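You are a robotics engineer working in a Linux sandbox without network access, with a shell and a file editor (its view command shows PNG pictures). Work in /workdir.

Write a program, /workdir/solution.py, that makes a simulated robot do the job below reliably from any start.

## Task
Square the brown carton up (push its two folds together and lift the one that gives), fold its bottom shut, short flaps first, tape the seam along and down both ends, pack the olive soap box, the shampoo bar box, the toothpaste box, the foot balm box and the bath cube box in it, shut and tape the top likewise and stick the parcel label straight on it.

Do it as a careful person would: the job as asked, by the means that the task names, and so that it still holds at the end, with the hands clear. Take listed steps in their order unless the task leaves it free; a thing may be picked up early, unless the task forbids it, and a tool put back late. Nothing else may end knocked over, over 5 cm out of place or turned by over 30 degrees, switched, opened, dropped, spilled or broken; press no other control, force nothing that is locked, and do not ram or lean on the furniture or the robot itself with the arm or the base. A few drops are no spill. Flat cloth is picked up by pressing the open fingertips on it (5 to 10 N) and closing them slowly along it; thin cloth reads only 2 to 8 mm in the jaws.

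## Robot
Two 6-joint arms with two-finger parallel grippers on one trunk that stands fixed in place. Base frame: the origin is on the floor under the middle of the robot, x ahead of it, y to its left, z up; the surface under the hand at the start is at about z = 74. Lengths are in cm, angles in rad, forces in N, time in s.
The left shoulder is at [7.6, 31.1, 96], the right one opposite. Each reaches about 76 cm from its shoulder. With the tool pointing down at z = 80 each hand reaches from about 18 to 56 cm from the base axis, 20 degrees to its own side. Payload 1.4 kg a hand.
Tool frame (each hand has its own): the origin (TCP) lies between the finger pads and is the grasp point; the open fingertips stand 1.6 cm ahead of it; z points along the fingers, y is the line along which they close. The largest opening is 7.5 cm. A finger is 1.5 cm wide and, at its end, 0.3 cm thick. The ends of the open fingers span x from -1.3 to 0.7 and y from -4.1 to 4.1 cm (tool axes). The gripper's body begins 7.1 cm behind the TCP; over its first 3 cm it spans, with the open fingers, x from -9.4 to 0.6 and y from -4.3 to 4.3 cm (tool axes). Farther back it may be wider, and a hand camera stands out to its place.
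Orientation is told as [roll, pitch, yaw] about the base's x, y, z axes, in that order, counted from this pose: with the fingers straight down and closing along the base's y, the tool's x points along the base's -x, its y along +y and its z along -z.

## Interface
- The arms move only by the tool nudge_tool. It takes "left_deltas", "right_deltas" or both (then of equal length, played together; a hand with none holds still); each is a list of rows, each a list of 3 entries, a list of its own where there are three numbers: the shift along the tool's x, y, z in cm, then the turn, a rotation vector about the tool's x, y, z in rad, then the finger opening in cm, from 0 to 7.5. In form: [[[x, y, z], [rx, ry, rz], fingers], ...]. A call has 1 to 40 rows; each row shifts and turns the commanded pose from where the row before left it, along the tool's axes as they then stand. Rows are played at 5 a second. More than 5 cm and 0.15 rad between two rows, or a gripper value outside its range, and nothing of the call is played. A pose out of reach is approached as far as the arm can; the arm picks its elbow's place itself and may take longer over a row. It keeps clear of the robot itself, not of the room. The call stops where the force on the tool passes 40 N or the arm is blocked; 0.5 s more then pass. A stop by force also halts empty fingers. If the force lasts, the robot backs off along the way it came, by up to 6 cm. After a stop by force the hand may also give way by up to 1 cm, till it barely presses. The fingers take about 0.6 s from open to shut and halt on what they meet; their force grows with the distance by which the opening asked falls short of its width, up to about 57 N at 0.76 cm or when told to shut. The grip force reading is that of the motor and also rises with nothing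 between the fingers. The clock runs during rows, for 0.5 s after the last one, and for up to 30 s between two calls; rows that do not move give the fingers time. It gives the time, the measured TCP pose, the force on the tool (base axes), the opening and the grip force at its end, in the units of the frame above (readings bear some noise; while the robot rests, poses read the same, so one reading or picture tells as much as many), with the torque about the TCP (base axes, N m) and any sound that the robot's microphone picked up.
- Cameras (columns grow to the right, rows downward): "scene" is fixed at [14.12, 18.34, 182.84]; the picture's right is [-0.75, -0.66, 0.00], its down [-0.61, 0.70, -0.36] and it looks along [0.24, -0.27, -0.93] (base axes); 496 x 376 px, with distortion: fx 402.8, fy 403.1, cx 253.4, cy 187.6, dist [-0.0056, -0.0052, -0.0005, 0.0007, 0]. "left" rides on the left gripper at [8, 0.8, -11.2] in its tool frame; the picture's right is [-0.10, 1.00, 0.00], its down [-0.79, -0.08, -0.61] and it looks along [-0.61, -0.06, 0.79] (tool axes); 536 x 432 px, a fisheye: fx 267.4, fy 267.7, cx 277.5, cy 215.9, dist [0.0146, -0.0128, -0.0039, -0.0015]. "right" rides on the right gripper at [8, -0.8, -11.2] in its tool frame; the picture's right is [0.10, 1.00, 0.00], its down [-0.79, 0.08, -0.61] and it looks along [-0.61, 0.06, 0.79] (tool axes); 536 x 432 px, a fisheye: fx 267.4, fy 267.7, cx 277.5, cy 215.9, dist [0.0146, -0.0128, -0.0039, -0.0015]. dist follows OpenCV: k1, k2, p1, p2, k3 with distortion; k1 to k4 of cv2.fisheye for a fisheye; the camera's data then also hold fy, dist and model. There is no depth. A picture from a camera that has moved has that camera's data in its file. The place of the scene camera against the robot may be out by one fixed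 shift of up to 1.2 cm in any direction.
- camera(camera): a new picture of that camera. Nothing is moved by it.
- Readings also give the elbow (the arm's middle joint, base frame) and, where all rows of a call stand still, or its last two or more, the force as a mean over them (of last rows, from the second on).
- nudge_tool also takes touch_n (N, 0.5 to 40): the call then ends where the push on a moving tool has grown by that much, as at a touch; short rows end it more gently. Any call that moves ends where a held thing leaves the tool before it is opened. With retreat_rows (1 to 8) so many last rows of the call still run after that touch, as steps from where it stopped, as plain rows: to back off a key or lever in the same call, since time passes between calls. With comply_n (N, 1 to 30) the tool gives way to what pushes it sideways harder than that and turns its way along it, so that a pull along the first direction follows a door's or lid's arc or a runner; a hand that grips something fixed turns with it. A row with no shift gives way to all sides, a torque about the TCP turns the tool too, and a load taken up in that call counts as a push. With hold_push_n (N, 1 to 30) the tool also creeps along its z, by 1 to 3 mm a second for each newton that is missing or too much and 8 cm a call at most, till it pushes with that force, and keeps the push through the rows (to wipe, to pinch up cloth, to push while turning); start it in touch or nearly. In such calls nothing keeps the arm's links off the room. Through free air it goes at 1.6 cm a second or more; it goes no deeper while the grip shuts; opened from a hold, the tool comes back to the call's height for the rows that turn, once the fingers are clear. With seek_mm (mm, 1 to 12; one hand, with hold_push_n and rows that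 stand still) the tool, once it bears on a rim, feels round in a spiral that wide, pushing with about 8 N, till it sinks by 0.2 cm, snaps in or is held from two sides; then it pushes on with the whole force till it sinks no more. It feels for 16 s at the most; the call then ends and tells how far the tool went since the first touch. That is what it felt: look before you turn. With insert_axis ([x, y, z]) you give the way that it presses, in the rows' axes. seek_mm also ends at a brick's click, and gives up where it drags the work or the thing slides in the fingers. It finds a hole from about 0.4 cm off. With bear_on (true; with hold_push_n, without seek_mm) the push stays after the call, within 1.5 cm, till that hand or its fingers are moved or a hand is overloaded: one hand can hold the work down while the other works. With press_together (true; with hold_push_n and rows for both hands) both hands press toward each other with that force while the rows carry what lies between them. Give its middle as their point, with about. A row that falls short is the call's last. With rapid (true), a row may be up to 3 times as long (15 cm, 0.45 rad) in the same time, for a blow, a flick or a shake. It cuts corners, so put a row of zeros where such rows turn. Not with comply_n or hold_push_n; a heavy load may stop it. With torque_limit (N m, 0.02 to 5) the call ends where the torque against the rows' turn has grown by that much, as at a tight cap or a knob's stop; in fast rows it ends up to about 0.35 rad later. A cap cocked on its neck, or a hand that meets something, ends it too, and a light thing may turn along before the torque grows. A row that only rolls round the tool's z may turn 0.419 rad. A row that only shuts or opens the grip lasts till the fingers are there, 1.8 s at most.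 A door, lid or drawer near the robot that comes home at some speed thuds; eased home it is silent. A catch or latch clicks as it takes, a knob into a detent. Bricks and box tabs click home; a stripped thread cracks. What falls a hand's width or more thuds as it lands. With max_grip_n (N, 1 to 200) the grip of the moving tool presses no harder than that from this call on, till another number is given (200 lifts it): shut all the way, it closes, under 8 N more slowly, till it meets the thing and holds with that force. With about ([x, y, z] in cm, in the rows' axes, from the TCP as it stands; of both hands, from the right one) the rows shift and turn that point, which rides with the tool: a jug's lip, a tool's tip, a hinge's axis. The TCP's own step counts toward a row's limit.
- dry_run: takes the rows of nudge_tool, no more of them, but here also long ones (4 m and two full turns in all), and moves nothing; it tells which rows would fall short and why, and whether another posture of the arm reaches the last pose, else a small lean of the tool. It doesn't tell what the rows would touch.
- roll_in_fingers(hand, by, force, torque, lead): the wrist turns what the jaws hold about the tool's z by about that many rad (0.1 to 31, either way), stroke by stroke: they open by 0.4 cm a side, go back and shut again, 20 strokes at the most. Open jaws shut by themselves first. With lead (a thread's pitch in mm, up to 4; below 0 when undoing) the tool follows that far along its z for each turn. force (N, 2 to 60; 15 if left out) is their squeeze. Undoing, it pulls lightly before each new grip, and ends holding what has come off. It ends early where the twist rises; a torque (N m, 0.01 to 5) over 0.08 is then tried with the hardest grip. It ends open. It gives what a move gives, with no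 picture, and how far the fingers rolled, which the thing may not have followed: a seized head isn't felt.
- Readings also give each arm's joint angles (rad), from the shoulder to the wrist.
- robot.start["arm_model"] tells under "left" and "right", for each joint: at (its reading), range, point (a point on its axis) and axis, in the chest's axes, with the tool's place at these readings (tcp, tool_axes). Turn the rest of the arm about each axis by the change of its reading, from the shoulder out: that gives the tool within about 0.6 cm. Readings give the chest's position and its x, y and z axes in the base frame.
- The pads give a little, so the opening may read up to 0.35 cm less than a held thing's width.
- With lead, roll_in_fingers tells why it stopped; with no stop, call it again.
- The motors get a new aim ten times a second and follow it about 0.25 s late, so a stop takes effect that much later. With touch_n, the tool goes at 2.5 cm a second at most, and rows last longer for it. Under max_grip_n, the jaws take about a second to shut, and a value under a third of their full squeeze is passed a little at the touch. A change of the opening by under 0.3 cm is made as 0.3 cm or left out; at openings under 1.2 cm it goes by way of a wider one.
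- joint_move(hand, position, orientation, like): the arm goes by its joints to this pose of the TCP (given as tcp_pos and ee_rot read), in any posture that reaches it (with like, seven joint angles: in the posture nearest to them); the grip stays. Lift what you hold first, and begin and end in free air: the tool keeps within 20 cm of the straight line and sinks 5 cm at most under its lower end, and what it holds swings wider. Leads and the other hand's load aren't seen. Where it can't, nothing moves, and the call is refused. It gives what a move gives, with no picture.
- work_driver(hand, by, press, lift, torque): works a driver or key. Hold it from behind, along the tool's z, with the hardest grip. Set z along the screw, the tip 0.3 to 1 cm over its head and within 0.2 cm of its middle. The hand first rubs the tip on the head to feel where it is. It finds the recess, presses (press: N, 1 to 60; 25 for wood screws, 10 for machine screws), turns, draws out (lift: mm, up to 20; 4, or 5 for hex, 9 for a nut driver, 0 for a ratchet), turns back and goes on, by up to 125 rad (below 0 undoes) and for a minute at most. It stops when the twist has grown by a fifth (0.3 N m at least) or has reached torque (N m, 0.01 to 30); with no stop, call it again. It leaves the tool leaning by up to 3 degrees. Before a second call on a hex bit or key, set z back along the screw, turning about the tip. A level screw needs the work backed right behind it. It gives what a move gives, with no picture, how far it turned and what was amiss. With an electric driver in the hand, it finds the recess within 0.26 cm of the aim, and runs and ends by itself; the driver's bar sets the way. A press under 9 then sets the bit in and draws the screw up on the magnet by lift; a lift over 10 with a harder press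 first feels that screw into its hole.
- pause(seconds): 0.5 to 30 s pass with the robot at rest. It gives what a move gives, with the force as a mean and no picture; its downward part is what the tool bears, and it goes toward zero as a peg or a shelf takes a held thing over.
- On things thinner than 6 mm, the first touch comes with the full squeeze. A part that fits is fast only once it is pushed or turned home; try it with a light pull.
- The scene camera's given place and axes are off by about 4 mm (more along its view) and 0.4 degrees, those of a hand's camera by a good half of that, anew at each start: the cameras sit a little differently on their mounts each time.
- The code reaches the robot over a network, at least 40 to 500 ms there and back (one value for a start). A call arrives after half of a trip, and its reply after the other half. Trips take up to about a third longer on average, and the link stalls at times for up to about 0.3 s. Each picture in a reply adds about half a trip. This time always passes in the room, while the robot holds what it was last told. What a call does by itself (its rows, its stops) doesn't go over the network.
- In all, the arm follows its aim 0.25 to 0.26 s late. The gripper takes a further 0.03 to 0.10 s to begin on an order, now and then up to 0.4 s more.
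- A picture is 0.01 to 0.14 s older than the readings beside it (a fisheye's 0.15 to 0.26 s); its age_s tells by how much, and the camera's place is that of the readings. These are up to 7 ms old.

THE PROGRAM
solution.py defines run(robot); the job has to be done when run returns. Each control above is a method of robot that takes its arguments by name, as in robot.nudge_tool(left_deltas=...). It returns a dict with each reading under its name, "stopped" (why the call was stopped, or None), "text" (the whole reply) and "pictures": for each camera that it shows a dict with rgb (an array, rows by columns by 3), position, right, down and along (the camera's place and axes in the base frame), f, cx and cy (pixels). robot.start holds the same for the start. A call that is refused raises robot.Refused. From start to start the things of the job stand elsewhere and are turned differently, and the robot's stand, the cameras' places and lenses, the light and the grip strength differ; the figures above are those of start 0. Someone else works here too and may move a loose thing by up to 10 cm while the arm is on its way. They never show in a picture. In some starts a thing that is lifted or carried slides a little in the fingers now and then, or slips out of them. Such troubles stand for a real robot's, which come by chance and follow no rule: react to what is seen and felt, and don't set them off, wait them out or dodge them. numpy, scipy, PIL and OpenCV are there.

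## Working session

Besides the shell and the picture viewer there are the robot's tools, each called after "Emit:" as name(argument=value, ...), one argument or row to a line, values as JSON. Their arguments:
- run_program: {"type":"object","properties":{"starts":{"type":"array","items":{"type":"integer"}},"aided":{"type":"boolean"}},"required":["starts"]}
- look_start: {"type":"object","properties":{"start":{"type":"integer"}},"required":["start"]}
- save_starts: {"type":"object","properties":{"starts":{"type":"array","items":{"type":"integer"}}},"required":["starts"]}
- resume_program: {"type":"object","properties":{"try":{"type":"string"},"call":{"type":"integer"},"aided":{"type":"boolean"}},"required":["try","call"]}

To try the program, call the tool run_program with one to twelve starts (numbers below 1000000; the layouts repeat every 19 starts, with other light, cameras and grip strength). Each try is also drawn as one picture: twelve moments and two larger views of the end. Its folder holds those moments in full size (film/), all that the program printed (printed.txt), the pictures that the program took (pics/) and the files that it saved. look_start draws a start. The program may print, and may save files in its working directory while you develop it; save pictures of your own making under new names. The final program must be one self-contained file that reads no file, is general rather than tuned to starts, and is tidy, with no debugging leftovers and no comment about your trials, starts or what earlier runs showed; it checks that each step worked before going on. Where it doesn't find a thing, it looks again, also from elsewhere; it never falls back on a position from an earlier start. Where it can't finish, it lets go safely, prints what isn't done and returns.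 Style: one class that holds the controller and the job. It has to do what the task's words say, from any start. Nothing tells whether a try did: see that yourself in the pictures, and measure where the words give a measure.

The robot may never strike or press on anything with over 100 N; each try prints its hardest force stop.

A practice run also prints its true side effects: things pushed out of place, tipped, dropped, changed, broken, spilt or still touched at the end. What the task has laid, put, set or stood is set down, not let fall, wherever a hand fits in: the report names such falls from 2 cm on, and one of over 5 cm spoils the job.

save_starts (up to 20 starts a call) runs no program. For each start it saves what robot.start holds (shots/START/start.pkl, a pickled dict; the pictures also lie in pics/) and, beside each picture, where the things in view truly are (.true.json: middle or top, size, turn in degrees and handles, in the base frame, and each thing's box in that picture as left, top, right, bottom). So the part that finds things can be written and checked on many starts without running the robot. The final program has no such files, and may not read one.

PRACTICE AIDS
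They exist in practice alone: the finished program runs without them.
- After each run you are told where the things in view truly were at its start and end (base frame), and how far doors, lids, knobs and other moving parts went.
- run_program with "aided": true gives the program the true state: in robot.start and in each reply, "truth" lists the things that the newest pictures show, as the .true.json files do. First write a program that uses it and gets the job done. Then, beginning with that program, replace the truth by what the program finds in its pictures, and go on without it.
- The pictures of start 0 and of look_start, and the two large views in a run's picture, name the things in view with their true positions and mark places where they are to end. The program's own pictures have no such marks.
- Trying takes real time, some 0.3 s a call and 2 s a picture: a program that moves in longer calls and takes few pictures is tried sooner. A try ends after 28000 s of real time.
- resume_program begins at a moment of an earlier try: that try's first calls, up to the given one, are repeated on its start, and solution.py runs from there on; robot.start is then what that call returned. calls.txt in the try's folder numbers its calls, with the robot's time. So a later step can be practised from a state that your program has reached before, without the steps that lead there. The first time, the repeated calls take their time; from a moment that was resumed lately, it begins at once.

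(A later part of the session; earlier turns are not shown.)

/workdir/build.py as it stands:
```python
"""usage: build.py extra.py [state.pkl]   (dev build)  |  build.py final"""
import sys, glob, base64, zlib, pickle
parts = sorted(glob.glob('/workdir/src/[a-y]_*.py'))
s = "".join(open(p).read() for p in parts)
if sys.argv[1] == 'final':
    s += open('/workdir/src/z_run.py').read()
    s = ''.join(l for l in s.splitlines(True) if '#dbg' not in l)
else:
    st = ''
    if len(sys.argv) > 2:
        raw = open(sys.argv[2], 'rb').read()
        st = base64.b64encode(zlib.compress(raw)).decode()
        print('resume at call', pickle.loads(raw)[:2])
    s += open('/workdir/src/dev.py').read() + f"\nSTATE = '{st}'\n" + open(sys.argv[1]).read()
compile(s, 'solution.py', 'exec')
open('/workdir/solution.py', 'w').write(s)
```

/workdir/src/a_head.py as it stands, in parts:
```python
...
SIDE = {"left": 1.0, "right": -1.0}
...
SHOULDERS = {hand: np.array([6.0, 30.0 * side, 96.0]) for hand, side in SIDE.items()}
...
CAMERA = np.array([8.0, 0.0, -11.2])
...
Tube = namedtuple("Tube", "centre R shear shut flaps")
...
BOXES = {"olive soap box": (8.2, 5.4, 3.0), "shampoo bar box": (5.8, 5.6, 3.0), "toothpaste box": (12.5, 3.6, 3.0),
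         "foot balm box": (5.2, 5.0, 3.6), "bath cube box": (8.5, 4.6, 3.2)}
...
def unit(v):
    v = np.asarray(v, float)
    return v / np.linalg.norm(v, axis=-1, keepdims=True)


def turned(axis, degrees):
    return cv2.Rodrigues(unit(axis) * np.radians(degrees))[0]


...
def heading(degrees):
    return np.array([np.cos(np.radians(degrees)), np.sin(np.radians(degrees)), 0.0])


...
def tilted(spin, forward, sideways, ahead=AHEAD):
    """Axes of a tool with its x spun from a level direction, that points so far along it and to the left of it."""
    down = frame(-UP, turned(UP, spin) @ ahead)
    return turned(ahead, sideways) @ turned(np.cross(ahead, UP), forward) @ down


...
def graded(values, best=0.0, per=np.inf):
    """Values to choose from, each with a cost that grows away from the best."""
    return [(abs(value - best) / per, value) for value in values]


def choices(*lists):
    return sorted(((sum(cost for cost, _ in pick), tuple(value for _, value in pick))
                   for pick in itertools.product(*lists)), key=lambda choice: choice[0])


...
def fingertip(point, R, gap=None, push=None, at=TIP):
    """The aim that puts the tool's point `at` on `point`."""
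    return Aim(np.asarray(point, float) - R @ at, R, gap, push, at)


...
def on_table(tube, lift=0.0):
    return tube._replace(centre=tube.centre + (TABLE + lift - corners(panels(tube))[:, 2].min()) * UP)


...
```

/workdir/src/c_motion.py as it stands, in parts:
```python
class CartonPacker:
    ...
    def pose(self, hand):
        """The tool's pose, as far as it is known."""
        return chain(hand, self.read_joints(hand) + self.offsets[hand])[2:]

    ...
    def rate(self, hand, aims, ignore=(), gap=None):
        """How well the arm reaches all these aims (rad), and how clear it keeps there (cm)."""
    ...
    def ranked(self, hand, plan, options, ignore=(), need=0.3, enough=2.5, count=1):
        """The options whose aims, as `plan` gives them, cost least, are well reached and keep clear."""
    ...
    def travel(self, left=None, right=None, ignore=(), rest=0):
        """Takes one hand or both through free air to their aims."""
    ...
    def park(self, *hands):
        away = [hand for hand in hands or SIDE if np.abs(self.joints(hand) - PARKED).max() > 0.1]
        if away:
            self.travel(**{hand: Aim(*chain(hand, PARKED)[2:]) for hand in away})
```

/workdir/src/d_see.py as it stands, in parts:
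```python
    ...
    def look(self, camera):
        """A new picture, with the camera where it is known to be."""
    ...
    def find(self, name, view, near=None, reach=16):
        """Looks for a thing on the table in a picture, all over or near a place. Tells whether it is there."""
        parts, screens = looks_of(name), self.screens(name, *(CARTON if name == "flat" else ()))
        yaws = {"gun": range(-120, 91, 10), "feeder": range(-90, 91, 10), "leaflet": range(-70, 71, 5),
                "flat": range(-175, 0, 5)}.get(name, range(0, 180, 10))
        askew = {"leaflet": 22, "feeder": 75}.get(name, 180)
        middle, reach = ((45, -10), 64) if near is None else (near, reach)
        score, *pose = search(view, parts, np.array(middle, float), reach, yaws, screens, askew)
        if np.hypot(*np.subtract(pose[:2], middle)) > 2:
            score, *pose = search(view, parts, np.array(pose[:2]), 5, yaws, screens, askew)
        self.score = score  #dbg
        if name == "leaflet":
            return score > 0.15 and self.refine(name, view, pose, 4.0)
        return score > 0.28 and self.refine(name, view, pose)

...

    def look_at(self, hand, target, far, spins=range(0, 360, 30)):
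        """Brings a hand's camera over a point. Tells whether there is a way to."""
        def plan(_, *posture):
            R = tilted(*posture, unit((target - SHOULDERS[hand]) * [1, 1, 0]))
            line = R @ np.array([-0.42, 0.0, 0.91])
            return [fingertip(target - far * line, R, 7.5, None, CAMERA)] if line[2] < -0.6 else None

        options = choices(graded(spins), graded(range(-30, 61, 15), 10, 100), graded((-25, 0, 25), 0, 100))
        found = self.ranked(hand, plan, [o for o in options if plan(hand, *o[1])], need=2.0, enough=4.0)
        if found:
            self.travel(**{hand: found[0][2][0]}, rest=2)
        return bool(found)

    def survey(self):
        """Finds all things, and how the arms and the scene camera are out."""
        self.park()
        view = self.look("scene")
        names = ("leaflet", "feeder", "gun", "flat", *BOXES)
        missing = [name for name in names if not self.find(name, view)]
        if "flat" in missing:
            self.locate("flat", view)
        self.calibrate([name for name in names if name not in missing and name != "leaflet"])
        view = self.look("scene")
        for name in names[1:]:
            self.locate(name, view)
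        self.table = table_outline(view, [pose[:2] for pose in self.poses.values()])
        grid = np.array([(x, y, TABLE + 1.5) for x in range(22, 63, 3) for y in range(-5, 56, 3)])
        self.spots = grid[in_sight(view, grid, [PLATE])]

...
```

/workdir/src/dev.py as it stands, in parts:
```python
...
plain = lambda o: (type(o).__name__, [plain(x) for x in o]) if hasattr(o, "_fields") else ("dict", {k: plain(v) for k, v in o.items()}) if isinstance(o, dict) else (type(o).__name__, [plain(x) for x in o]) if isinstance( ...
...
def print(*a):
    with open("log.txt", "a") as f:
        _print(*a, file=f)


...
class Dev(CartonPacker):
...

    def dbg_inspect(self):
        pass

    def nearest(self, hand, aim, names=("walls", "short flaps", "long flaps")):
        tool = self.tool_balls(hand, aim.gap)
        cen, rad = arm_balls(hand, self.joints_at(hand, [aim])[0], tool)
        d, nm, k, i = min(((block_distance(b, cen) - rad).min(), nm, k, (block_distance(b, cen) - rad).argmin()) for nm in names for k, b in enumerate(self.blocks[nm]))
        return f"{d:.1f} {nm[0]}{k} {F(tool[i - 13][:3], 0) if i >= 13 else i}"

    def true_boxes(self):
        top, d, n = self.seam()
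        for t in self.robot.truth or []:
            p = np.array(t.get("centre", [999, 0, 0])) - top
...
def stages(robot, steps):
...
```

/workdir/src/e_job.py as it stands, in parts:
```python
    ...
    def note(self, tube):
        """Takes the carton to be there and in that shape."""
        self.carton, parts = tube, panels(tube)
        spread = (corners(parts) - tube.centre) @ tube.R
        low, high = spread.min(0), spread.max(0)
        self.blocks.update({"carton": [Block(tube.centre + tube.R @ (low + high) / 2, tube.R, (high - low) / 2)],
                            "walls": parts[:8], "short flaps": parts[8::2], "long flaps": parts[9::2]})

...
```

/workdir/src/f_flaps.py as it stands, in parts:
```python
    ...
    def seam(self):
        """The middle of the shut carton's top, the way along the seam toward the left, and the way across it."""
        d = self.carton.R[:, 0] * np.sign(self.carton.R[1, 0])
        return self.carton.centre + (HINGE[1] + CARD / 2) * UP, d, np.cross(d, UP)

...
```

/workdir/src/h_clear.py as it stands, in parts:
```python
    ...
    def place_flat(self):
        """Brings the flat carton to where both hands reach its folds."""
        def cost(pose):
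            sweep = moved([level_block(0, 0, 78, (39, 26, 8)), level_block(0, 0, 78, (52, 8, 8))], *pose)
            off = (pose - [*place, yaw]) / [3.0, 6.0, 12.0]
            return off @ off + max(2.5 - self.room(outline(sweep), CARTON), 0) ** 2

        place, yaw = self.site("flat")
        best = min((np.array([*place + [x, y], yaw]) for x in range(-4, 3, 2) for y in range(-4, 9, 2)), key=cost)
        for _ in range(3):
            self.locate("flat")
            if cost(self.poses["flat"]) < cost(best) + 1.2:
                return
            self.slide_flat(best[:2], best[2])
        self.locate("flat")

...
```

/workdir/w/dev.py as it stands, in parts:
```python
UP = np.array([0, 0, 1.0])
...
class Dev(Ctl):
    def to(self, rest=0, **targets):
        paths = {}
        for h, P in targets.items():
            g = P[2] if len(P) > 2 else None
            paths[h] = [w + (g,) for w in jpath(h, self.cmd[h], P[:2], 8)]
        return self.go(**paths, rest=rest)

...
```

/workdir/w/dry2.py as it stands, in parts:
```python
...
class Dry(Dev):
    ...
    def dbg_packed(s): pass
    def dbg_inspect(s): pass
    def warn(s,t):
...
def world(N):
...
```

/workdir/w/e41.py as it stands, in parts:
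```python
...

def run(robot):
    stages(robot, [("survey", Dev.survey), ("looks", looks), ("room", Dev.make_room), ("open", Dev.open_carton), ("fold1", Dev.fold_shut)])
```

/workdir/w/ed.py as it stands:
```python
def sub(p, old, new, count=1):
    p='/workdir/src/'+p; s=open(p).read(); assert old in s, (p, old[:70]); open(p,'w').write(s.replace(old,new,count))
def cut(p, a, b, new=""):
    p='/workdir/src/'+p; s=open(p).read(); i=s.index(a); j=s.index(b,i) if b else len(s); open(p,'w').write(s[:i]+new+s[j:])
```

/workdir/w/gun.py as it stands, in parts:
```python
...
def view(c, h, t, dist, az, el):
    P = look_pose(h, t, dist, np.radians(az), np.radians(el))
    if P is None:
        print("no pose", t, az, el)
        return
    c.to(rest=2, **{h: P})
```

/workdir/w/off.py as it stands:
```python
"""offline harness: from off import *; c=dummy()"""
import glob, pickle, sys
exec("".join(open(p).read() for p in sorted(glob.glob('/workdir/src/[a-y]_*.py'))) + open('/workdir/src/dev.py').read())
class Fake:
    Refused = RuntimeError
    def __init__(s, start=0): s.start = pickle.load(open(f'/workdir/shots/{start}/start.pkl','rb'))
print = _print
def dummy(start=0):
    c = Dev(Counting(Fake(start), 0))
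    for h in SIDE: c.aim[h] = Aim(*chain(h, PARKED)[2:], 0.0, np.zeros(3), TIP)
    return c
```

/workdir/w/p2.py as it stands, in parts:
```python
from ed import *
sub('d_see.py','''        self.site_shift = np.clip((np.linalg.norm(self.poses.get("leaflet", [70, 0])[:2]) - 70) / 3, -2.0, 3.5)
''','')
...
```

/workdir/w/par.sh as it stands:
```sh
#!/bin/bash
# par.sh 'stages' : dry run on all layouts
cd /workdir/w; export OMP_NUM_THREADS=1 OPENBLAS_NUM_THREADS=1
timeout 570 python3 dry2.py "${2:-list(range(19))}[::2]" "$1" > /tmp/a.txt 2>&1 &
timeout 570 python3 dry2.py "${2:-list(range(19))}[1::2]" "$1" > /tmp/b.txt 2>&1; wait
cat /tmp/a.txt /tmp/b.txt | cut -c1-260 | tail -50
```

```bash
cd /workdir/w; cat > p3.py <<'E'
from ed import *
cut('d_see.py','    def look_at(','        options = choices(graded(spins)','''    def look_at(self, hand, target, far, spins=range(0, 360, 30), side=UP, within=53):
        """Brings a hand's camera to look at a point, from within so many degrees of a side. Tells whether it can."""
        def plan(_, *posture):
            R = tilted(*posture, unit((target - SHOULDERS[hand]) * [1, 1, 0]))
            line = R @ np.array([-0.42, 0.0, 0.91])
            return [fingertip(target - far * line, R, 7.5, None, CAMERA)] if -line @ side > heading(within)[0] else None

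''')
sub('dev.py','''    def dbg_inspect(self):
        pass
''','''    def dbg_inspect(self):
        top, d, n = self.seam()
        views = {"top": self.look("scene")}; calls = {"top": self.robot.n}
        for hand in SIDE:
            out = SIDE[hand] * d
            if any(self.look_at(hand, top + 12 * out - 4 * UP, far, side=unit(out + 1.3 * UP), within=14) for far in (24, 20, 28)):
                views[hand] = self.look(hand); calls[hand] = self.robot.n
            self.park(hand)
        print("   INSPECT", calls)
        with open("inspect.pkl", "ab") as f:
            pickle.dump(plain((calls, {k: v._replace(tint=None, light=None) for k, v in views.items()}, self.carton)), f)
''')
sub('h_clear.py','for x in range(-4, 3, 2) for y in range(-4, 9, 2)), key=cost)','for x in (-1, 0, 2) for y in range(-4, 11, 2)), key=cost)')
sub('h_clear.py','''            off = (pose - [*place, yaw]) / [3.0, 6.0, 12.0]''','''            off = (pose - [*place, yaw]) / [2.0 if pose[0] < place[0] else 3.5, 6.0, 12.0]''')
sub('d_see.py','return score > 0.28 and self.refine','return score > (0.42 if name in BOXES and not view.lens[3] else 0.28) and self.refine')
open('e42.py','w').write('''
def run(robot):
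    stages(robot, [("survey", Dev.survey), ("room", Dev.make_room), ("open", Dev.open_carton), ("fold1", Dev.fold_shut), ("tape1", Dev.tape_shut),
                   ("turn", Dev.turn_over), ("pack", Dev.pack_boxes), ("fold2", Dev.fold_shut), ("tape2", Dev.tape_shut), ("gun", Dev.return_gun), ("label", Dev.stick_label)])
''')
E
python3 p3.py; sed -i 's/def dbg_inspect(s): pass/def dbg_inspect(s): s.acts.append("see"+"".join(h[0] for h in SIDE if any(s.look_at(h, s.seam()[0] + 12 * SIDE[h]*s.seam()[1] - 4 * UP, far, side=unit(SIDE[h]*s.seam()[1] + 1.3 * UP), within=14) for far in (24,20,28)) and not s.park(h)))/' dry2.py; ./par.sh all "[2,7,3,8]"; grep -n "score >" ../src/d_see.py
```

```text
2 ok gun(47 -39 10)(47 -45 30) l:foot flat(42 -9) gun(47 -45 30)(47 -45 30) seel l:sham l:foot l:oliv l:bath l:toot [r -0.5 robot in move] gun(47 -45 30)(47 -45 30) seel gun(47 -45 30)(47 -39 10) seel t=797 calls=283 cpu=35
3 ok l:bath l:toot flat(41 -5) gun(36 -48 22)(36 -48 22) seel l:sham l:foot l:oliv l:bath l:toot [r -0.5 robot in move] gun(36 -48 22)(36 -48 22) seel seel t=762 calls=268 cpu=36
   (no truth for gun )
7 ok gun(37 -47 10)(37 -47 20) l:oliv l:toot l:foot flat(42 -1) [r -0.7 feeder in move] gun(37 -47 20)(37 -47 20) seel l:sham l:foot l:oliv l:bath l:toot [r -0.5 robot in move] gun(37 -47 20)(37 -47 20) seel seel t=797 calls=287 cpu=37
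   (no truth for gun )
8 TROUBLE stick_label() there is no way to lay the label | choose < fetch_label < stick_label < <module> gun(37 -47 10)(37 -47 15) l:sham l:oliv l:foot flat(42 -11) gun(37 -47 15)(37 -47 15) seel l:sham l:foot l:oliv l:bath l:toot l:toot [r -0.5 robot in move]
69:            return score > 0.15 and self.refine(name, view, pose, 4.0)
70:        return score > (0.42 if name in BOXES and not view.lens[3] else 0.28) and self.refine(name, view, pose)
```

```bash
cd /workdir; sed -i 's/side=unit(out + 1.3 \* UP), within=14/side=unit(out + 0.6 * UP), within=35/' src/dev.py; sed -i 's/+ 1.3 \* UP), within=14/+ 0.6 * UP), within=35/' w/dry2.py; cd w; ./par.sh all "[2,9]"; cd ..; python3 build.py w/e42.py
```

```text
2 ok gun(47 -39 10)(47 -45 30) l:foot flat(42 -9) gun(47 -45 30)(47 -45 30) seel l:sham l:foot l:oliv l:bath l:toot [r -0.5 robot in move] gun(47 -45 30)(47 -45 30) seel gun(47 -45 30)(47 -39 10) seel t=797 calls=283 cpu=34
9 ok gun(47 -49 12)(47 -49 27) l:sham l:oliv gun(47 -49 27)(47 -49 27) seel l:sham l:foot l:oliv l:bath l:toot [r -0.5 robot in move] gun(47 -49 27)(47 -49 27) seel gun(47 -49 27)(47 -49 12) seel t=797 calls=286 cpu=34
```

```bash
cd /workdir/w; cat > s21.py <<'E'
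from dry2 import *
c=world(14); c.park()
R=turned(UP,-31)
c.note(on_table(Tube(np.array([40.5,-7,0.]),R,90.,False,(90,90,90,90))))
for b in BOXES: del c.blocks[b]
top,d,n=c.seam()
for hand in SIDE:
  out=SIDE[hand]*d; target=top+12*out-3*UP; res=[]
  for spin in range(0,360,30):
    for f in range(-30,76,15):
      for s in (-50,-25,0,25,50):
        R=tilted(spin,f,s,unit((target-SHOULDERS[hand])*[1,1,0]))
        for lx in (-0.42,-0.61,-0.85):
          line=R@unit([lx,0,np.sqrt(1-lx*lx)])
          for far in (18,24):
            a=fingertip(target-far*line,R,7.5,None,CAMERA); r,cl=c.rate(hand,[a])
            if r>0.05 and cl>2: res.append((round(-line@out,2),spin,f,s,lx,far,round(r,2),round(cl,1)))
  for x in sorted(res)[::-1][:6]: sys.stdout.write(hand+str([float(v) for v in x])+"\n")
E
python3 s21.py
```

```text
   (no truth for gun )
left[0.97, 210.0, 60.0, -50.0, -0.61, 24.0, 0.09, 2.3]
left[0.97, 210.0, 45.0, 25.0, -0.42, 24.0, 0.64, 3.4]
left[0.97, 210.0, 45.0, -50.0, -0.85, 24.0, 0.26, 2.1]
left[0.96, 240.0, 60.0, 0.0, -0.42, 24.0, 0.22, 3.9]
left[0.96, 240.0, 60.0, 0.0, -0.42, 18.0, 0.34, 2.3]
left[0.96, 210.0, 30.0, 25.0, -0.61, 24.0, 0.73, 3.2]
right[0.67, 270.0, 0.0, 0.0, -0.85, 24.0, 0.06, 2.7]
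right[0.64, 270.0, 15.0, 50.0, -0.61, 24.0, 0.1, 2.7]
right[0.56, 270.0, 15.0, 25.0, -0.61, 24.0, 0.29, 2.0]
right[0.52, 300.0, 45.0, 50.0, -0.61, 24.0, 0.26, 2.1]
right[0.44, 270.0, 15.0, 25.0, -0.42, 24.0, 0.28, 3.0]
right[0.4, 330.0, 60.0, 50.0, -0.61, 24.0, 0.05, 2.5]
```

```bash
cd /workdir/w; cat > p4.py <<'E'
from ed import *
cut('d_see.py','    def look_at(','    def survey(','''    def look_at(self, hand, target, far, spins=range(0, 360, 30), face=UP):
        """Brings a hand's camera to look at a point on a face of something. Tells whether there is a way to."""
        sight = heading(25 if face[2] else 39) @ [[0, 0, 1], [-1, 0, 0], [0, 0, 0]]

        def axes(*posture):
            return tilted(*posture, unit((target - SHOULDERS[hand]) * [1, 1, 0]))

        def plan(_, *posture):
            return [fingertip(target - far * axes(*posture) @ sight, axes(*posture), 7.5, None, CAMERA)]

        options = choices(graded(spins), graded(range(-30, 61, 15), 10, 100), graded(range(-50, 51, 25), 0, 100))
        options = [(cost, posture) for cost, posture in options if -axes(*posture) @ sight @ face > 0.5 + 0.1 * face[2]]
        found = self.ranked(hand, plan, options, need=2.0, enough=4.0)
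        if found:
            self.travel(**{hand: found[0][2][0]}, rest=2)
        return bool(found)

''')
sub('dev.py','side=unit(out + 0.6 * UP), within=35','face=out')
s=open('dry2.py').read().replace('side=unit(SIDE[h]*s.seam()[1] + 0.6 * UP), within=35','face=SIDE[h]*s.seam()[1]'); open('dry2.py','w').write(s)
E
python3 p4.py;  ./par.sh all "[2,9]"; cd ..; python3 build.py w/e42.py
```

```text
2 ok gun(47 -39 10)(47 -45 30) l:foot flat(42 -9) gun(47 -45 30)(47 -45 30) seelr l:sham l:foot l:oliv l:bath l:toot [r -0.5 robot in move] gun(47 -45 30)(47 -45 30) seel gun(47 -45 30)(47 -39 10) seel t=809 calls=285 cpu=36
9 ok gun(47 -49 12)(47 -49 27) l:sham l:oliv gun(47 -49 27)(47 -49 27) seel l:sham l:foot l:oliv l:bath l:toot [r -0.5 robot in move] gun(47 -49 27)(47 -49 27) seel gun(47 -49 27)(47 -49 12) seel t=797 calls=286 cpu=36
```

Emit:
run_program(
  starts=[196,197,199,200,203,207],
  aided=true,
)

```text
start 196: the program ran to its end; ended at 300 s after 123 calls; force stops 0; side effects: none; picture: runs/074_start196/film.png
truly, at the start (base frame, cm): olive soap box middle [32.1, 18.6, 75.5], turned 82.0 degrees; brown carton inside top [43.3, -8.5, 82.3], turned -113.0 degrees; shampoo bar box middle [45.4, 20.6, 75.5], turned -57.0 degrees; toothpaste box middle [60.6, 16.3, 75.5], turned 8.0 degrees; foot balm box middle [68.0, -8.0, 75.8], turned 33.0 degrees; bath cube box middle [45.4, 34.0, 75.6], turned 52.0 degrees; parcel label middle [72.0, -36.4, 81.5], turned -106.0 degrees; brown carton back bottom flap middle [32.8, -21.4, 75.1], turned to 0.0 degrees (shut 90.0, open 0.0); brown carton front bottom flap middle [39.0, -6.7, 74.2], turned to 0.0 degrees (shut 90.0, open 0.0); brown carton left bottom flap middle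 [40.7, -3.6, 74.8], turned to 0.0 degrees (shut 90.0, open 0.0); brown carton back wall middle [41.2, -24.9, 75.1], turned to 178.0 degrees (shut 90.0, open 0.0); brown carton left wall middle [48.8, -6.9, 74.8], turned to 2.0 degrees (shut 90.0, open 0.0); brown carton back top flap middle [49.7, -28.5, 75.1], turned to 0.0 degrees (shut 90.0, open 0.0); brown carton front top flap middle [55.8, -13.7, 74.2], turned to 0.0 degrees (shut 90.0, open 0.0); brown carton left top flap middle [56.8, -10.3, 74.8], turned to 0.0 degrees (shut 90.0, open 0.0)
truly, at the end (base frame, cm): olive soap box middle [50.3, 47.6, 75.5], turned -157.0 degrees; brown carton inside top [29.9, 0.5, 82.3], turned -85.0 degrees; shampoo bar box middle [45.4, 20.6, 75.5], turned -57.0 degrees; toothpaste box middle [57.2, 27.1, 75.5], turned -3.0 degrees; foot balm box middle [59.1, 38.9, 75.8], turned -169.0 degrees; bath cube box middle [45.4, 34.0, 75.6], turned 52.0 degrees; parcel label middle [72.0, -36.4, 81.5], turned -106.0 degrees
truly, parts that move: brown carton back bottom flap turns from 90 (shut) to 0 (open) degrees: 0 at the start, -7.4 to 0 on the way, -4 at the end; brown carton front bottom flap turns from 90 (shut) to 0 (open) degrees: 0 at the start, 0 to 0.1 on the way, 0.1 at the end; brown carton left bottom flap turns from 90 (shut) to 0 (open) degrees: 0 at the start, 0 to 0 on the way, -0 at the end; brown carton back wall turns from 90 (shut) to 0 (open) degrees: 178 at the start, 82.1 to 178 on the way, 151.2 at the end; brown carton left wall turns from 90 (shut) to 0 (open) degrees: 2 at the start, 2 to 97.9 on the way, 28.8 at the end; brown carton back top flap turns from 90 (shut) to 0 (open) degrees: 0 at the start, 0 to 0.5 on the way, 0.1 at the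 end; brown carton front top flap turns from 90 (shut) to 0 (open) degrees: 0 at the start, 0 to 3.3 on the way, 2.1 at the end; brown carton left top flap turns from 90 (shut) to 0 (open) degrees: 0 at the start, -2.2 to 0 on the way, -1.3 at the end
trouble open 121 there is no way to stand the carton up
trouble open 122 there is no way to stand the carton up
trouble open 123 there is no way to stand the carton up

start 197: the program ran to its end; ended at 168 s after 68 calls; force stops 0; side effects: kit soap is still touched; picture: runs/074_start197/film.png
truly, at the start (base frame, cm): brown carton middle [34.0, -2.0, 74.2], turned -90.0 degrees; olive soap box middle [21.1, 14.8, 75.5], turned 146.0 degrees; brown carton inside top [29.5, -2.0, 82.3], turned -90.0 degrees; shampoo bar box middle [34.6, 37.7, 75.5], turned 32.0 degrees; toothpaste box middle [46.9, 18.1, 75.5], turned 171.0 degrees; foot balm box middle [52.9, 4.9, 75.8], turned 54.0 degrees; bath cube box middle [50.2, 37.0, 75.6], turned -20.0 degrees; parcel label middle [56.0, -30.0, 81.5], turned -90.0 degrees; brown carton back wall middle [34.0, -18.0, 75.1], turned to 178.0 degrees (shut 90.0, open 0.0); brown carton back bottom flap middle [24.9, -18.0, 75.1], turned to 0.0 degrees (shut 90.0, open 0.0); brown carton front bottom flap middle [24.9, -2.0, 74.2], turned to 0.0 degrees (shut 90.0, open 0.0); brown carton left wall middle [34.0, 1.5, 74.8], turned to 2.0 degrees (shut 90.0, open 0.0); brown carton back top flap middle [43.1, -18.0, 75.1], turned to 0.0 degrees (shut 90.0, open 0.0); brown carton left bottom flap middle [25.3, 1.5, 74.8], turned to 0.0 degrees (shut 90.0, open 0.0); brown carton front top flap middle [43.1, -2.0, 74.2], turned to 0.0 degrees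 (shut 90.0, open 0.0); brown carton left top flap middle [42.7, 1.5, 74.8], turned to 0.0 degrees (shut 90.0, open 0.0)
truly, at the end (base frame, cm): brown carton middle [34.0, -2.0, 74.2], turned -90.0 degrees; olive soap box middle [21.2, 15.0, 75.5], turned 146.0 degrees; brown carton inside top [29.5, -2.0, 82.3], turned -90.0 degrees; shampoo bar box middle [34.6, 37.7, 75.5], turned 32.0 degrees; toothpaste box middle [46.9, 18.1, 75.5], turned 171.0 degrees; foot balm box middle [52.9, 4.9, 75.8], turned 54.0 degrees; bath cube box middle [50.2, 37.0, 75.6], turned -20.0 degrees; parcel label middle [56.0, -30.0, 81.5], turned -90.0 degrees; brown carton left bottom flap middle [25.3, 1.5, 74.8], turned to 0.0 degrees (shut 90.0, open 0.0); brown carton front bottom flap middle [24.9, -2.0, 74.2], turned to 0.0 degrees (shut 90.0, open 0.0); brown carton left wall middle [34.0, 1.5, 74.8], turned to 2.0 degrees (shut 90.0, open 0.0); brown carton left top flap middle [42.7, 1.5, 74.8], turned to 0.0 degrees (shut 90.0, open 0.0); brown carton front top flap middle [43.1, -2.0, 74.2], turned to 0.0 degrees (shut 90.0, open 0.0); brown carton back bottom flap middle [24.9, -18.0, 75.1], turned to 0.0 degrees (shut 90.0, open 0.0); brown carton back wall middle [34.0, -18.0, 75.1], turned to 178.0 degrees (shut 90.0, open 0.0); brown carton back top flap middle [43.1, -18.0, 75.1], turned to 0.0 degrees (shut 90.0, open 0.0)
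truly, parts that move: brown carton back wall turns from 90 (shut) to 0 (open) degrees: 178 at the start, 178 to 178 on the way, 178 at the end; brown carton back bottom flap turns from 90 (shut) to 0 (open) degrees: 0 at the start, 0 to 0 on the way, 0 at the end; brown carton front bottom flap turns from 90 (shut) to 0 (open) degrees: 0 at the start, 0 to 0 on the way, 0 at the end; brown carton left wall turns from 90 (shut) to 0 (open) degrees: 2 at the start, 2 to 2 on the way, 2 at the end; brown carton back top flap turns from 90 (shut) to 0 (open) degrees: 0 at the start, 0 to 0 on the way, 0 at the end; brown carton left bottom flap turns from 90 (shut) to 0 (open) degrees: 0 at the start, 0 to 0 on the way, 0 at the end; brown carton front top flap turns from 90 (shut) to 0 (open) degrees: 0 at the start, 0 to 0 on the way, 0 at the end; brown carton left top flap turns from 90 (shut) to 0 (open) degrees: 0 at the start, 0 to 0 on the way, 0 at the end
trouble survey 0 7.51 is not a number from 0 to 7.5
trouble room 50 the olive soap box is not in the fingers
trouble room 59 a move fell short: left hand out of reach, approached as far as the arm can: row 3 (row 3: the arm would meet the robot's body; short by 0.9 cm and 0.0 rad)
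trouble room 67 the olive soap box is not in the fingers

start 199: the program ran to its end; ended at 294 s after 101 calls; force stops 0; side effects: none; picture: runs/074_start199/film.png
truly, at the start (base frame, cm): brown carton middle [43.5, -4.0, 74.2], turned -92.0 degrees; olive soap box middle [64.8, 28.6, 75.5], turned 84.0 degrees; brown carton inside top [39.1, -3.8, 82.3], turned -92.0 degrees; shampoo bar box middle [45.2, 16.5, 75.5], turned 61.0 degrees; toothpaste box middle [48.1, 35.6, 75.5], turned -96.0 degrees; foot balm box middle [54.1, 23.3, 75.8], turned -109.0 degrees; bath cube box middle [32.2, 35.6, 75.6], turned 62.0 degrees; parcel label middle [69.4, -31.8, 81.5], turned -66.0 degrees; brown carton left bottom flap middle [34.9, -0.2, 74.8], turned to 0.0 degrees (shut 90.0, open 0.0); brown carton front bottom flap middle [34.4, -3.7, 74.2], turned to 0.0 degrees (shut 90.0, open 0.0); brown carton back bottom flap middle [33.8, -19.7, 75.1], turned to 0.0 degrees (shut 90.0, open 0.0); brown carton left wall middle [43.7, -0.5, 74.8], turned to 2.0 degrees (shut 90.0, open 0.0); brown carton right bottom flap middle [34.1, -23.2, 74.5], turned to -0.0 degrees (shut 90.0, open 0.0); brown carton back wall middle [42.9, -20.0, 75.1], turned to 178.0 degrees (shut 90.0, open 0.0); brown carton left top flap middle [52.4, -0.8, 74.8], turned to 0.0 degrees (shut 90.0, open 0.0); brown carton right wall middle [42.8, -23.5, 74.5], turned to 2.0 degrees (shut 90.0, open 0.0)
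truly, at the end (base frame, cm): brown carton middle [43.5, -4.0, 74.2], turned -92.0 degrees; olive soap box middle [64.8, 28.6, 75.5], turned 84.0 degrees; brown carton inside top [39.1, -3.8, 82.3], turned -92.0 degrees; shampoo bar box middle [45.2, 16.5, 75.5], turned 61.0 degrees; toothpaste box middle [48.1, 35.6, 75.5], turned -96.0 degrees; foot balm box middle [54.1, 23.3, 75.8], turned -109.0 degrees; bath cube box middle [32.2, 35.6, 75.6], turned 62.0 degrees; parcel label middle [69.4, -31.8, 81.5], turned -66.0 degrees; brown carton left top flap middle [52.4, -0.8, 74.8], turned to 0.0 degrees (shut 90.0, open 0.0); brown carton left wall middle [43.7, -0.5, 74.8], turned to 2.0 degrees (shut 90.0, open 0.0); brown carton front top flap middle [52.6, -4.3, 74.2], turned to 0.0 degrees (shut 90.0, open 0.0); brown carton left bottom flap middle [34.9, -0.2, 74.8], turned to 0.0 degrees (shut 90.0, open 0.0); brown carton front bottom flap middle [34.4, -3.7, 74.2], turned to 0.0 degrees (shut 90.0, open 0.0); brown carton back top flap middle [52.1, -20.3, 75.1], turned to 0.0 degrees (shut 90.0, open 0.0); brown carton back wall middle [42.9, -20.0, 75.1], turned to 178.0 degrees (shut 90.0, open 0.0); leaflet middle [78.7, 0.7, 87.3], turned -90.0 degrees
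truly, parts that move: brown carton left bottom flap turns from 90 (shut) to 0 (open) degrees: 0 at the start, 0 to 0 on the way, 0 at the end; brown carton front bottom flap turns from 90 (shut) to 0 (open) degrees: 0 at the start, 0 to 0 on the way, 0 at the end; brown carton back bottom flap turns from 90 (shut) to 0 (open) degrees: 0 at the start, 0 to 0 on the way, 0 at the end; brown carton left wall turns from 90 (shut) to 0 (open) degrees: 2 at the start, 2 to 2 on the way, 2 at the end; brown carton right bottom flap turns from 90 (shut) to 0 (open) degrees: -0 at the start, -0 to -0 on the way, -0 at the end; brown carton back wall turns from 90 (shut) to 0 (open) degrees: 178 at the start, 178 to 178 on the way, 178 at the end; brown carton left top flap turns from 90 (shut) to 0 (open) degrees: 0 at the start, 0 to 0 on the way, 0 at the end; brown carton right wall turns from 90 (shut) to 0 (open) degrees: 2 at the start, 2 to 2 on the way, 2 at the end
trouble survey 49 the gun is not to be seen
trouble survey 75 the gun is not to be seen
trouble survey 101 the gun is not to be seen

start 200: the program ran to its end; ended at 453 s after 158 calls; force stops 0; side effects: none; picture: runs/074_start200/film.png
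truly, at the start (base frame, cm): brown carton middle [49.0, -12.0, 74.2], turned -90.0 degrees; olive soap box middle [67.0, -5.3, 75.5], turned 80.0 degrees; brown carton inside top [44.5, -12.0, 82.3], turned -90.0 degrees; shampoo bar box middle [41.2, 14.7, 75.5], turned -173.0 degrees; toothpaste box middle [39.0, 27.4, 75.5], turned -172.0 degrees; foot balm box middle [71.0, 13.0, 75.8], turned 151.0 degrees; bath cube box middle [59.7, 20.7, 75.6], turned 161.0 degrees; parcel label middle [71.0, -40.0, 81.5], turned -90.0 degrees; brown carton front bottom flap middle [39.9, -12.0, 74.2], turned to 0.0 degrees (shut 90.0, open 0.0); brown carton back bottom flap middle [39.9, -28.0, 75.1], turned to 0.0 degrees (shut 90.0, open 0.0); brown carton left bottom flap middle [40.3, -8.5, 74.8], turned to 0.0 degrees (shut 90.0, open 0.0); brown carton back wall middle [49.0, -28.0, 75.1], turned to 178.0 degrees (shut 90.0, open 0.0); brown carton left wall middle [49.0, -8.5, 74.8], turned to 2.0 degrees (shut 90.0, open 0.0); brown carton front top flap middle [58.1, -12.0, 74.2], turned to 0.0 degrees (shut 90.0, open 0.0); brown carton left top flap middle [57.7, -8.5, 74.8], turned to 0.0 degrees (shut 90.0, open 0.0); brown carton back top flap middle [58.1, -28.0, 75.1], turned to 0.0 degrees (shut 90.0, open 0.0)
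truly, at the end (base frame, cm): brown carton middle [47.2, 5.9, 87.1], turned -97.0 degrees; olive soap box middle [61.4, 43.4, 75.5], turned -14.0 degrees; brown carton inside top [55.3, 5.0, 91.6], turned -97.0 degrees; shampoo bar box middle [46.8, 42.6, 75.5], turned -73.0 degrees; toothpaste box middle [39.0, 27.4, 75.5], turned -172.0 degrees; foot balm box middle [53.1, 33.6, 75.8], turned -178.0 degrees; bath cube box middle [59.7, 20.7, 75.6], turned 161.0 degrees; parcel label middle [71.0, -40.0, 81.5], turned -90.0 degrees
truly, parts that move: brown carton front bottom flap turns from 90 (shut) to 0 (open) degrees: 0 at the start, 0 to 1.3 on the way, 1.3 at the end; brown carton back bottom flap turns from 90 (shut) to 0 (open) degrees: 0 at the start, -10.1 to 0 on the way, -4.2 at the end; brown carton left bottom flap turns from 90 (shut) to 0 (open) degrees: 0 at the start, 0 to 0 on the way, 0 at the end; brown carton back wall turns from 90 (shut) to 0 (open) degrees: 178 at the start, 83.6 to 178 on the way, 139.7 at the end; brown carton left wall turns from 90 (shut) to 0 (open) degrees: 2 at the start, 2 to 96.4 on the way, 40.3 at the end; brown carton front top flap turns from 90 (shut) to 0 (open) degrees: 0 at the start, 0 to 3.5 on the way, 1 at the end; brown carton left top flap turns from 90 (shut) to 0 (open) degrees: 0 at the start, -1.4 to 0 on the way, -1.4 at the end; brown carton back top flap turns from 90 (shut) to 0 (open) degrees: 0 at the start, 0 to 0.5 on the way, 0.5 at the end
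trouble room 68 the olive soap box is not where it was
trouble open 126 the carton is not in a shape that can be made out
trouble open 137 the carton is not in a shape that can be made out
trouble fold1 144 the carton is not in a shape that can be made out
trouble fold1 151 the carton is not in a shape that can be made out
trouble fold1 158 the carton is not in a shape that can be made out

start 203: the program ran to its end; ended at 113 s after 43 calls; force stops 0; side effects: none; picture: runs/074_start203/film.png
truly, at the start (base frame, cm): brown carton middle [44.2, -6.5, 74.2], turned -82.0 degrees; olive soap box middle [48.7, 33.0, 75.5], turned -101.0 degrees; brown carton inside top [39.8, -7.1, 82.3], turned -82.0 degrees; shampoo bar box middle [38.2, 35.6, 75.5], turned -175.0 degrees; toothpaste box middle [44.3, 16.3, 75.5], turned 161.0 degrees; foot balm box middle [66.6, -17.0, 75.8], turned 125.0 degrees; bath cube box middle [66.2, 1.9, 75.6], turned -72.0 degrees; parcel label middle [68.5, -32.9, 81.5], turned -111.0 degrees; brown carton front bottom flap middle [35.2, -7.8, 74.2], turned to 0.0 degrees (shut 90.0, open 0.0); brown carton left bottom flap middle [35.1, -4.3, 74.8], turned to 0.0 degrees (shut 90.0, open 0.0); brown carton back bottom flap middle [37.6, -23.6, 75.1], turned to 0.0 degrees (shut 90.0, open 0.0); brown carton left wall middle [43.7, -3.0, 74.8], turned to 2.0 degrees (shut 90.0, open 0.0); brown carton back wall middle [46.6, -22.3, 75.1], turned to 178.0 degrees (shut 90.0, open 0.0); brown carton left top flap middle [52.4, -1.7, 74.8], turned to 0.0 degrees (shut 90.0, open 0.0); brown carton front top flap middle [53.3, -5.1, 74.2], turned to 0.0 degrees (shut 90.0, open 0.0); brown carton back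 top flap middle [55.6, -20.9, 75.1], turned to 0.0 degrees (shut 90.0, open 0.0)
truly, at the end (base frame, cm): olive soap box middle [48.7, 33.0, 75.5], turned -101.0 degrees; brown carton inside top [39.8, -7.1, 82.3], turned -82.0 degrees; shampoo bar box middle [38.2, 35.6, 75.5], turned -175.0 degrees; toothpaste box middle [44.3, 16.3, 75.5], turned 161.0 degrees; foot balm box middle [66.6, -17.0, 75.8], turned 125.0 degrees; bath cube box middle [66.2, 1.9, 75.6], turned -72.0 degrees; parcel label middle [68.5, -32.9, 81.5], turned -111.0 degrees; blue tape gun middle [54.1, -52.8, 76.9], turned 7.0 degrees; brown carton right wall middle [47.1, -25.8, 74.5], turned to 2.0 degrees (shut 90.0, open 0.0); label feeder middle [70.9, -33.9, 77.7], turned -111.0 degrees; brown carton right bottom flap middle [38.5, -27.0, 74.5], turned to -0.0 degrees (shut 90.0, open 0.0); brown carton right top flap middle [55.8, -24.5, 74.5], turned to -0.0 degrees (shut 90.0, open 0.0); brown carton back wall middle [46.6, -22.3, 75.1], turned to 178.0 degrees (shut 90.0, open 0.0); brown carton back bottom flap middle [37.6, -23.6, 75.1], turned to 0.0 degrees (shut 90.0, open 0.0); brown carton back top flap middle [55.6, -20.9, 75.1], turned to 0.0 degrees (shut 90.0, open 0.0)
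truly, parts that move: brown carton front bottom flap turns from 90 (shut) to 0 (open) degrees: 0 at the start, 0 to 0 on the way, 0 at the end; brown carton left bottom flap turns from 90 (shut) to 0 (open) degrees: 0 at the start, 0 to 0 on the way, 0 at the end; brown carton back bottom flap turns from 90 (shut) to 0 (open) degrees: 0 at the start, 0 to 0 on the way, 0 at the end; brown carton left wall turns from 90 (shut) to 0 (open) degrees: 2 at the start, 2 to 2 on the way, 2 at the end; brown carton back wall turns from 90 (shut) to 0 (open) degrees: 178 at the start, 178 to 178 on the way, 178 at the end; brown carton left top flap turns from 90 (shut) to 0 (open) degrees: 0 at the start, 0 to 0 on the way, 0 at the end; brown carton front top flap turns from 90 (shut) to 0 (open) degrees: 0 at the start, 0 to 0 on the way, 0 at the end; brown carton back top flap turns from 90 (shut) to 0 (open) degrees: 0 at the start, 0 to 0 on the way, 0 at the end
trouble room 31 the gun is not where it was
trouble room 37 the gun is not where it was
trouble room 43 the gun is not where it was

start 207: the program ran to its end; ended at 248 s after 101 calls; force stops 0; side effects: none; picture: runs/074_start207/film.png
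truly, at the start (base frame, cm): brown carton middle [44.0, -7.0, 74.2], turned -90.0 degrees; olive soap box middle [37.2, 25.6, 75.5], turned -82.0 degrees; brown carton inside top [39.5, -7.0, 82.3], turned -90.0 degrees; shampoo bar box middle [47.0, 14.9, 75.5], turned 52.0 degrees; toothpaste box middle [51.0, 26.6, 75.5], turned 82.0 degrees; foot balm box middle [61.7, 2.4, 75.8], turned -160.0 degrees; bath cube box middle [64.6, 19.1, 75.6], turned -110.0 degrees; parcel label middle [66.0, -35.0, 81.5], turned -90.0 degrees; blue tape gun middle [46.9, -48.6, 76.9], turned 10.0 degrees; brown carton left bottom flap middle [35.3, -3.5, 74.8], turned to 0.0 degrees (shut 90.0, open 0.0); brown carton left wall middle [44.0, -3.5, 74.8], turned to 2.0 degrees (shut 90.0, open 0.0); brown carton front bottom flap middle [34.9, -7.0, 74.2], turned to 0.0 degrees (shut 90.0, open 0.0); brown carton right bottom flap middle [35.3, -26.5, 74.5], turned to -0.0 degrees (shut 90.0, open 0.0); brown carton left top flap middle [52.7, -3.5, 74.8], turned to 0.0 degrees (shut 90.0, open 0.0); brown carton right wall middle [44.0, -26.5, 74.5], turned to 2.0 degrees (shut 90.0, open 0.0); brown carton back bottom flap middle [34.9, -23.0, 75.1], turned to 0.0 degrees (shut 90.0, open 0.0)
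truly, at the end (base frame, cm): brown carton middle [44.0, -7.0, 74.2], turned -90.0 degrees; olive soap box middle [37.2, 25.6, 75.5], turned -82.0 degrees; brown carton inside top [39.5, -7.0, 82.3], turned -90.0 degrees; shampoo bar box middle [47.0, 14.9, 75.5], turned 52.0 degrees; toothpaste box middle [51.0, 26.6, 75.5], turned 82.0 degrees; foot balm box middle [61.7, 2.4, 75.8], turned -160.0 degrees; bath cube box middle [64.6, 19.1, 75.6], turned -110.0 degrees; parcel label middle [66.0, -35.0, 81.5], turned -90.0 degrees; brown carton left top flap middle [52.7, -3.5, 74.8], turned to 0.0 degrees (shut 90.0, open 0.0); brown carton left wall middle [44.0, -3.5, 74.8], turned to 2.0 degrees (shut 90.0, open 0.0); brown carton front top flap middle [53.1, -7.0, 74.2], turned to 0.0 degrees (shut 90.0, open 0.0); brown carton left bottom flap middle [35.3, -3.5, 74.8], turned to 0.0 degrees (shut 90.0, open 0.0); brown carton front bottom flap middle [34.9, -7.0, 74.2], turned to 0.0 degrees (shut 90.0, open 0.0); brown carton back top flap middle [53.1, -23.0, 75.1], turned to 0.0 degrees (shut 90.0, open 0.0); brown carton back wall middle [44.0, -23.0, 75.1], turned to 178.0 degrees (shut 90.0, open 0.0); brown carton back bottom flap middle [34.9, -23.0, 75.1], turned to 0.0 degrees (shut 90.0, open 0.0)
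truly, parts that move: brown carton left bottom flap turns from 90 (shut) to 0 (open) degrees: 0 at the start, 0 to 0 on the way, 0 at the end; brown carton left wall turns from 90 (shut) to 0 (open) degrees: 2 at the start, 2 to 2 on the way, 2 at the end; brown carton front bottom flap turns from 90 (shut) to 0 (open) degrees: 0 at the start, 0 to 0 on the way, 0 at the end; brown carton right bottom flap turns from 90 (shut) to 0 (open) degrees: -0 at the start, -0 to -0 on the way, -0 at the end; brown carton left top flap turns from 90 (shut) to 0 (open) degrees: 0 at the start, 0 to 0 on the way, 0 at the end; brown carton right wall turns from 90 (shut) to 0 (open) degrees: 2 at the start, 2 to 2 on the way, 2 at the end; brown carton back bottom flap turns from 90 (shut) to 0 (open) degrees: 0 at the start, 0 to 0 on the way, 0 at the end; brown carton front top flap turns from 90 (shut) to 0 (open) degrees: 0 at the start, 0 to 0 on the way, 0 at the end
trouble survey 49 the gun is not to be seen
trouble survey 75 the gun is not to be seen
trouble survey 101 the gun is not to be seen
```

```bash
cd /workdir; for s in 207 203; do echo "=== $s"; grep -v calibrate runs/074_start$s/log.txt | cut -c1-170 | head -34; done
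```

```text
=== 207
   find[2s] leaflet 0.37/0.88/120 (76 -2 0) at (76.4 -2.2 0.3)
   find[2s] feeder 0.61/0.88/146 (66 -35 0) err (0.3 0.3 0.1)
   find[2s] gun 0.44/0.65/110 (49 -50 48) at (49.4 -50.4 48.3)
   find[2s] flat 0.82/0.95/100 (44 -15 -90) err (-0.1 0.4 0.2)
   find[2s] olive s 0.56/0.96/37 (37 27 98) err (-0.2 1.1 0.3)
   find[2s] shampoo 0.58/0.94/27 (47 16 52) err (-0.1 1.0 -0.3)
   find[2s] toothpa 0.62/0.74/26 (51 28 81) err (-0.1 1.2 -0.6)
   find[2s] foot ba 0.73/1.00/32 (62 3 111) err (0.1 0.8 0.9)
   find[2s] bath cu 0.58/0.95/24 (65 20 70) err (0.3 1.1 0.3)
   offsets (0.9 -2.0 2.4 -3.5 1.5 1.6 1.1 0.3 0.3 -1.9 2.1 -1.2) scene (0.90 -0.45 -0.54) misses (2.0 1.8 3.1 2.3 3.4 3.9 1.7 1.8 2.4 4.5 2.3 3.8)
   find[29s] feeder 0.61/0.89/146 (67 -35 -0) err (0.9 -0.3 -0.4)
   find[29s] gun 0.44/0.64/106 (49 -50 29) at (48.8 -50.1 29.1)
   find[31h] gun 0.69/0.62/267 (48 -49 10) err (0.9 -0.8 0.2)
   find[33h] gun 0.45/0.48/226 (51 -51 74) err (4.1 -2.5 64.0)
   find[37h] gun 0.42/0.50/135 (52 -43 -121) err (5.2 5.7 -131.4)
!! TROUBLE survey 49 the gun is not to be seen | None | locate < survey < stages
   find[55s] gun 0.44/0.64/106 (49 -50 29) at (48.8 -50.1 28.6)
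   find[57h] gun 0.69/0.62/264 (48 -49 10) err (0.9 -0.8 0.1)
   find[59h] gun 0.45/0.47/226 (51 -51 75) err (4.2 -2.5 64.9)
   find[63h] gun 0.42/0.49/136 (52 -43 -121) err (5.2 5.8 -131.0)
!! TROUBLE survey 75 the gun is not to be seen | None | locate < look_over < stages
   find[81s] gun 0.44/0.64/106 (49 -50 29) at (48.8 -50.1 28.8)
   find[83h] gun 0.69/0.63/266 (48 -49 10) err (0.9 -0.7 0.2)
   find[85h] gun 0.45/0.55/192 (52 -51 88) err (5.0 -2.3 78.2)
   find[89h] gun 0.42/0.55/131 (52 -43 -115) err (4.7 5.8 -125.0)
!! TROUBLE survey 101 the gun is not to be seen | None | locate < look_over < stages
=== 203
   find[2s] leaflet 0.28/0.88/144 (75 1 -4) at (75.4 0.5 -3.6)
   find[2s] feeder 0.65/0.94/122 (69 -32 -21) err (0.9 0.5 -0.1)
   find[2s] gun 0.70/0.98/126 (55 -52 6) at (54.9 -52.2 6.3)
   find[2s] flat 0.85/0.98/72 (46 -14 -81) err (1.1 0.5 1.0)
   find[2s] olive s 0.54/0.91/37 (50 34 79) err (1.1 0.6 -0.2)
   find[2s] shampoo 0.54/0.91/27 (39 36 4) err (0.9 0.7 -1.3)
   find[2s] toothpa 0.70/0.89/30 (45 17 161) err (1.1 0.4 0.5)
   find[2s] foot ba 0.73/0.98/21 (67 -17 127) err (0.9 0.5 2.3)
   find[2s] bath cu 0.56/0.92/34 (67 2 108) err (1.1 0.5 0.0)
   offsets (1.4 -2.8 4.4 -7.3 0.4 1.1 -1.4 3.1 -3.6 4.1 -1.4 2.2) scene (-0.23 -0.53 -1.32) misses (1.6 2.8 2.8 2.5 2.9 3.7 0.8 2.7 3.4 4.1 2.9 3.6)
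   find[29s] feeder 0.65/0.94/122 (68 -33 -22) err (-0.1 -0.6 -1.5)
   find[29s] gun 0.68/0.99/126 (53 -53 5) at (53.5 -53.0 5.0)
   find[29s] flat 0.81/0.98/72 (46 -15 -82) at (45.9 -14.5 -82.3)
   find[29s] olive s 0.54/0.91/37 (50 33 78) err (1.6 -0.1 -1.5)
   find[29s] shampoo 0.54/0.91/27 (40 36 93) err (1.5 0.3 -2.3)
   find[29s] toothpa 0.71/0.89/30 (46 16 160) err (1.3 -0.1 -0.8)
   find[29s] foot ba 0.72/1.00/21 (67 -18 36) err (0.2 -0.6 1.2)
   find[29s] bath cu 0.55/0.92/34 (67 1 107) err (0.9 -0.5 -1.4)
== survey call 29 t=81
   cpu 29
   choose move the tape gun [(-0.0, 'right', (20, -1))]
   find[31h] gun 0.00/0.62/212 (53 -55 4) err (-1.5 -2.0 -2.6)
   find[31h] gun 0.56/0.62/212 (53 -55 4) err (-1.5 -2.0 -2.5)
!! TROUBLE room 31 the gun is not where it was | None | confirm < take_gun < shift_gun < ready_gun
   find[35s] gun 0.68/0.99/126 (53 -53 5) at (53.5 -53.0 4.9)
   find[35s] olive s 0.54/0.91/37 (50 33 78) err (1.6 -0.1 -1.4)
   find[35s] shampoo 0.54/0.91/27 (40 36 3) err (1.5 0.3 -2.4)
   find[35s] toothpa 0.71/0.89/30 (46 16 160) err (1.3 -0.1 -0.8)
   find[35s] foot ba 0.72/0.99/28 (67 -18 124) err (0.3 -0.6 -1.3)
   find[35s] bath cu 0.56/0.92/34 (67 1 107) err (0.9 -0.5 -1.1)
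   choose move the tape gun [(-0.0, 'right', (20, -1))]
   find[37h] gun 0.00/0.61/202 (52 -55 4) err (-1.7 -2.0 -2.6)
   find[37h] gun 0.55/0.62/202 (52 -55 4) err (-1.7 -2.0 -2.5)
!! TROUBLE room 37 the gun is not where it was | None | confirm < take_gun < shift_gun < ready_gun
```

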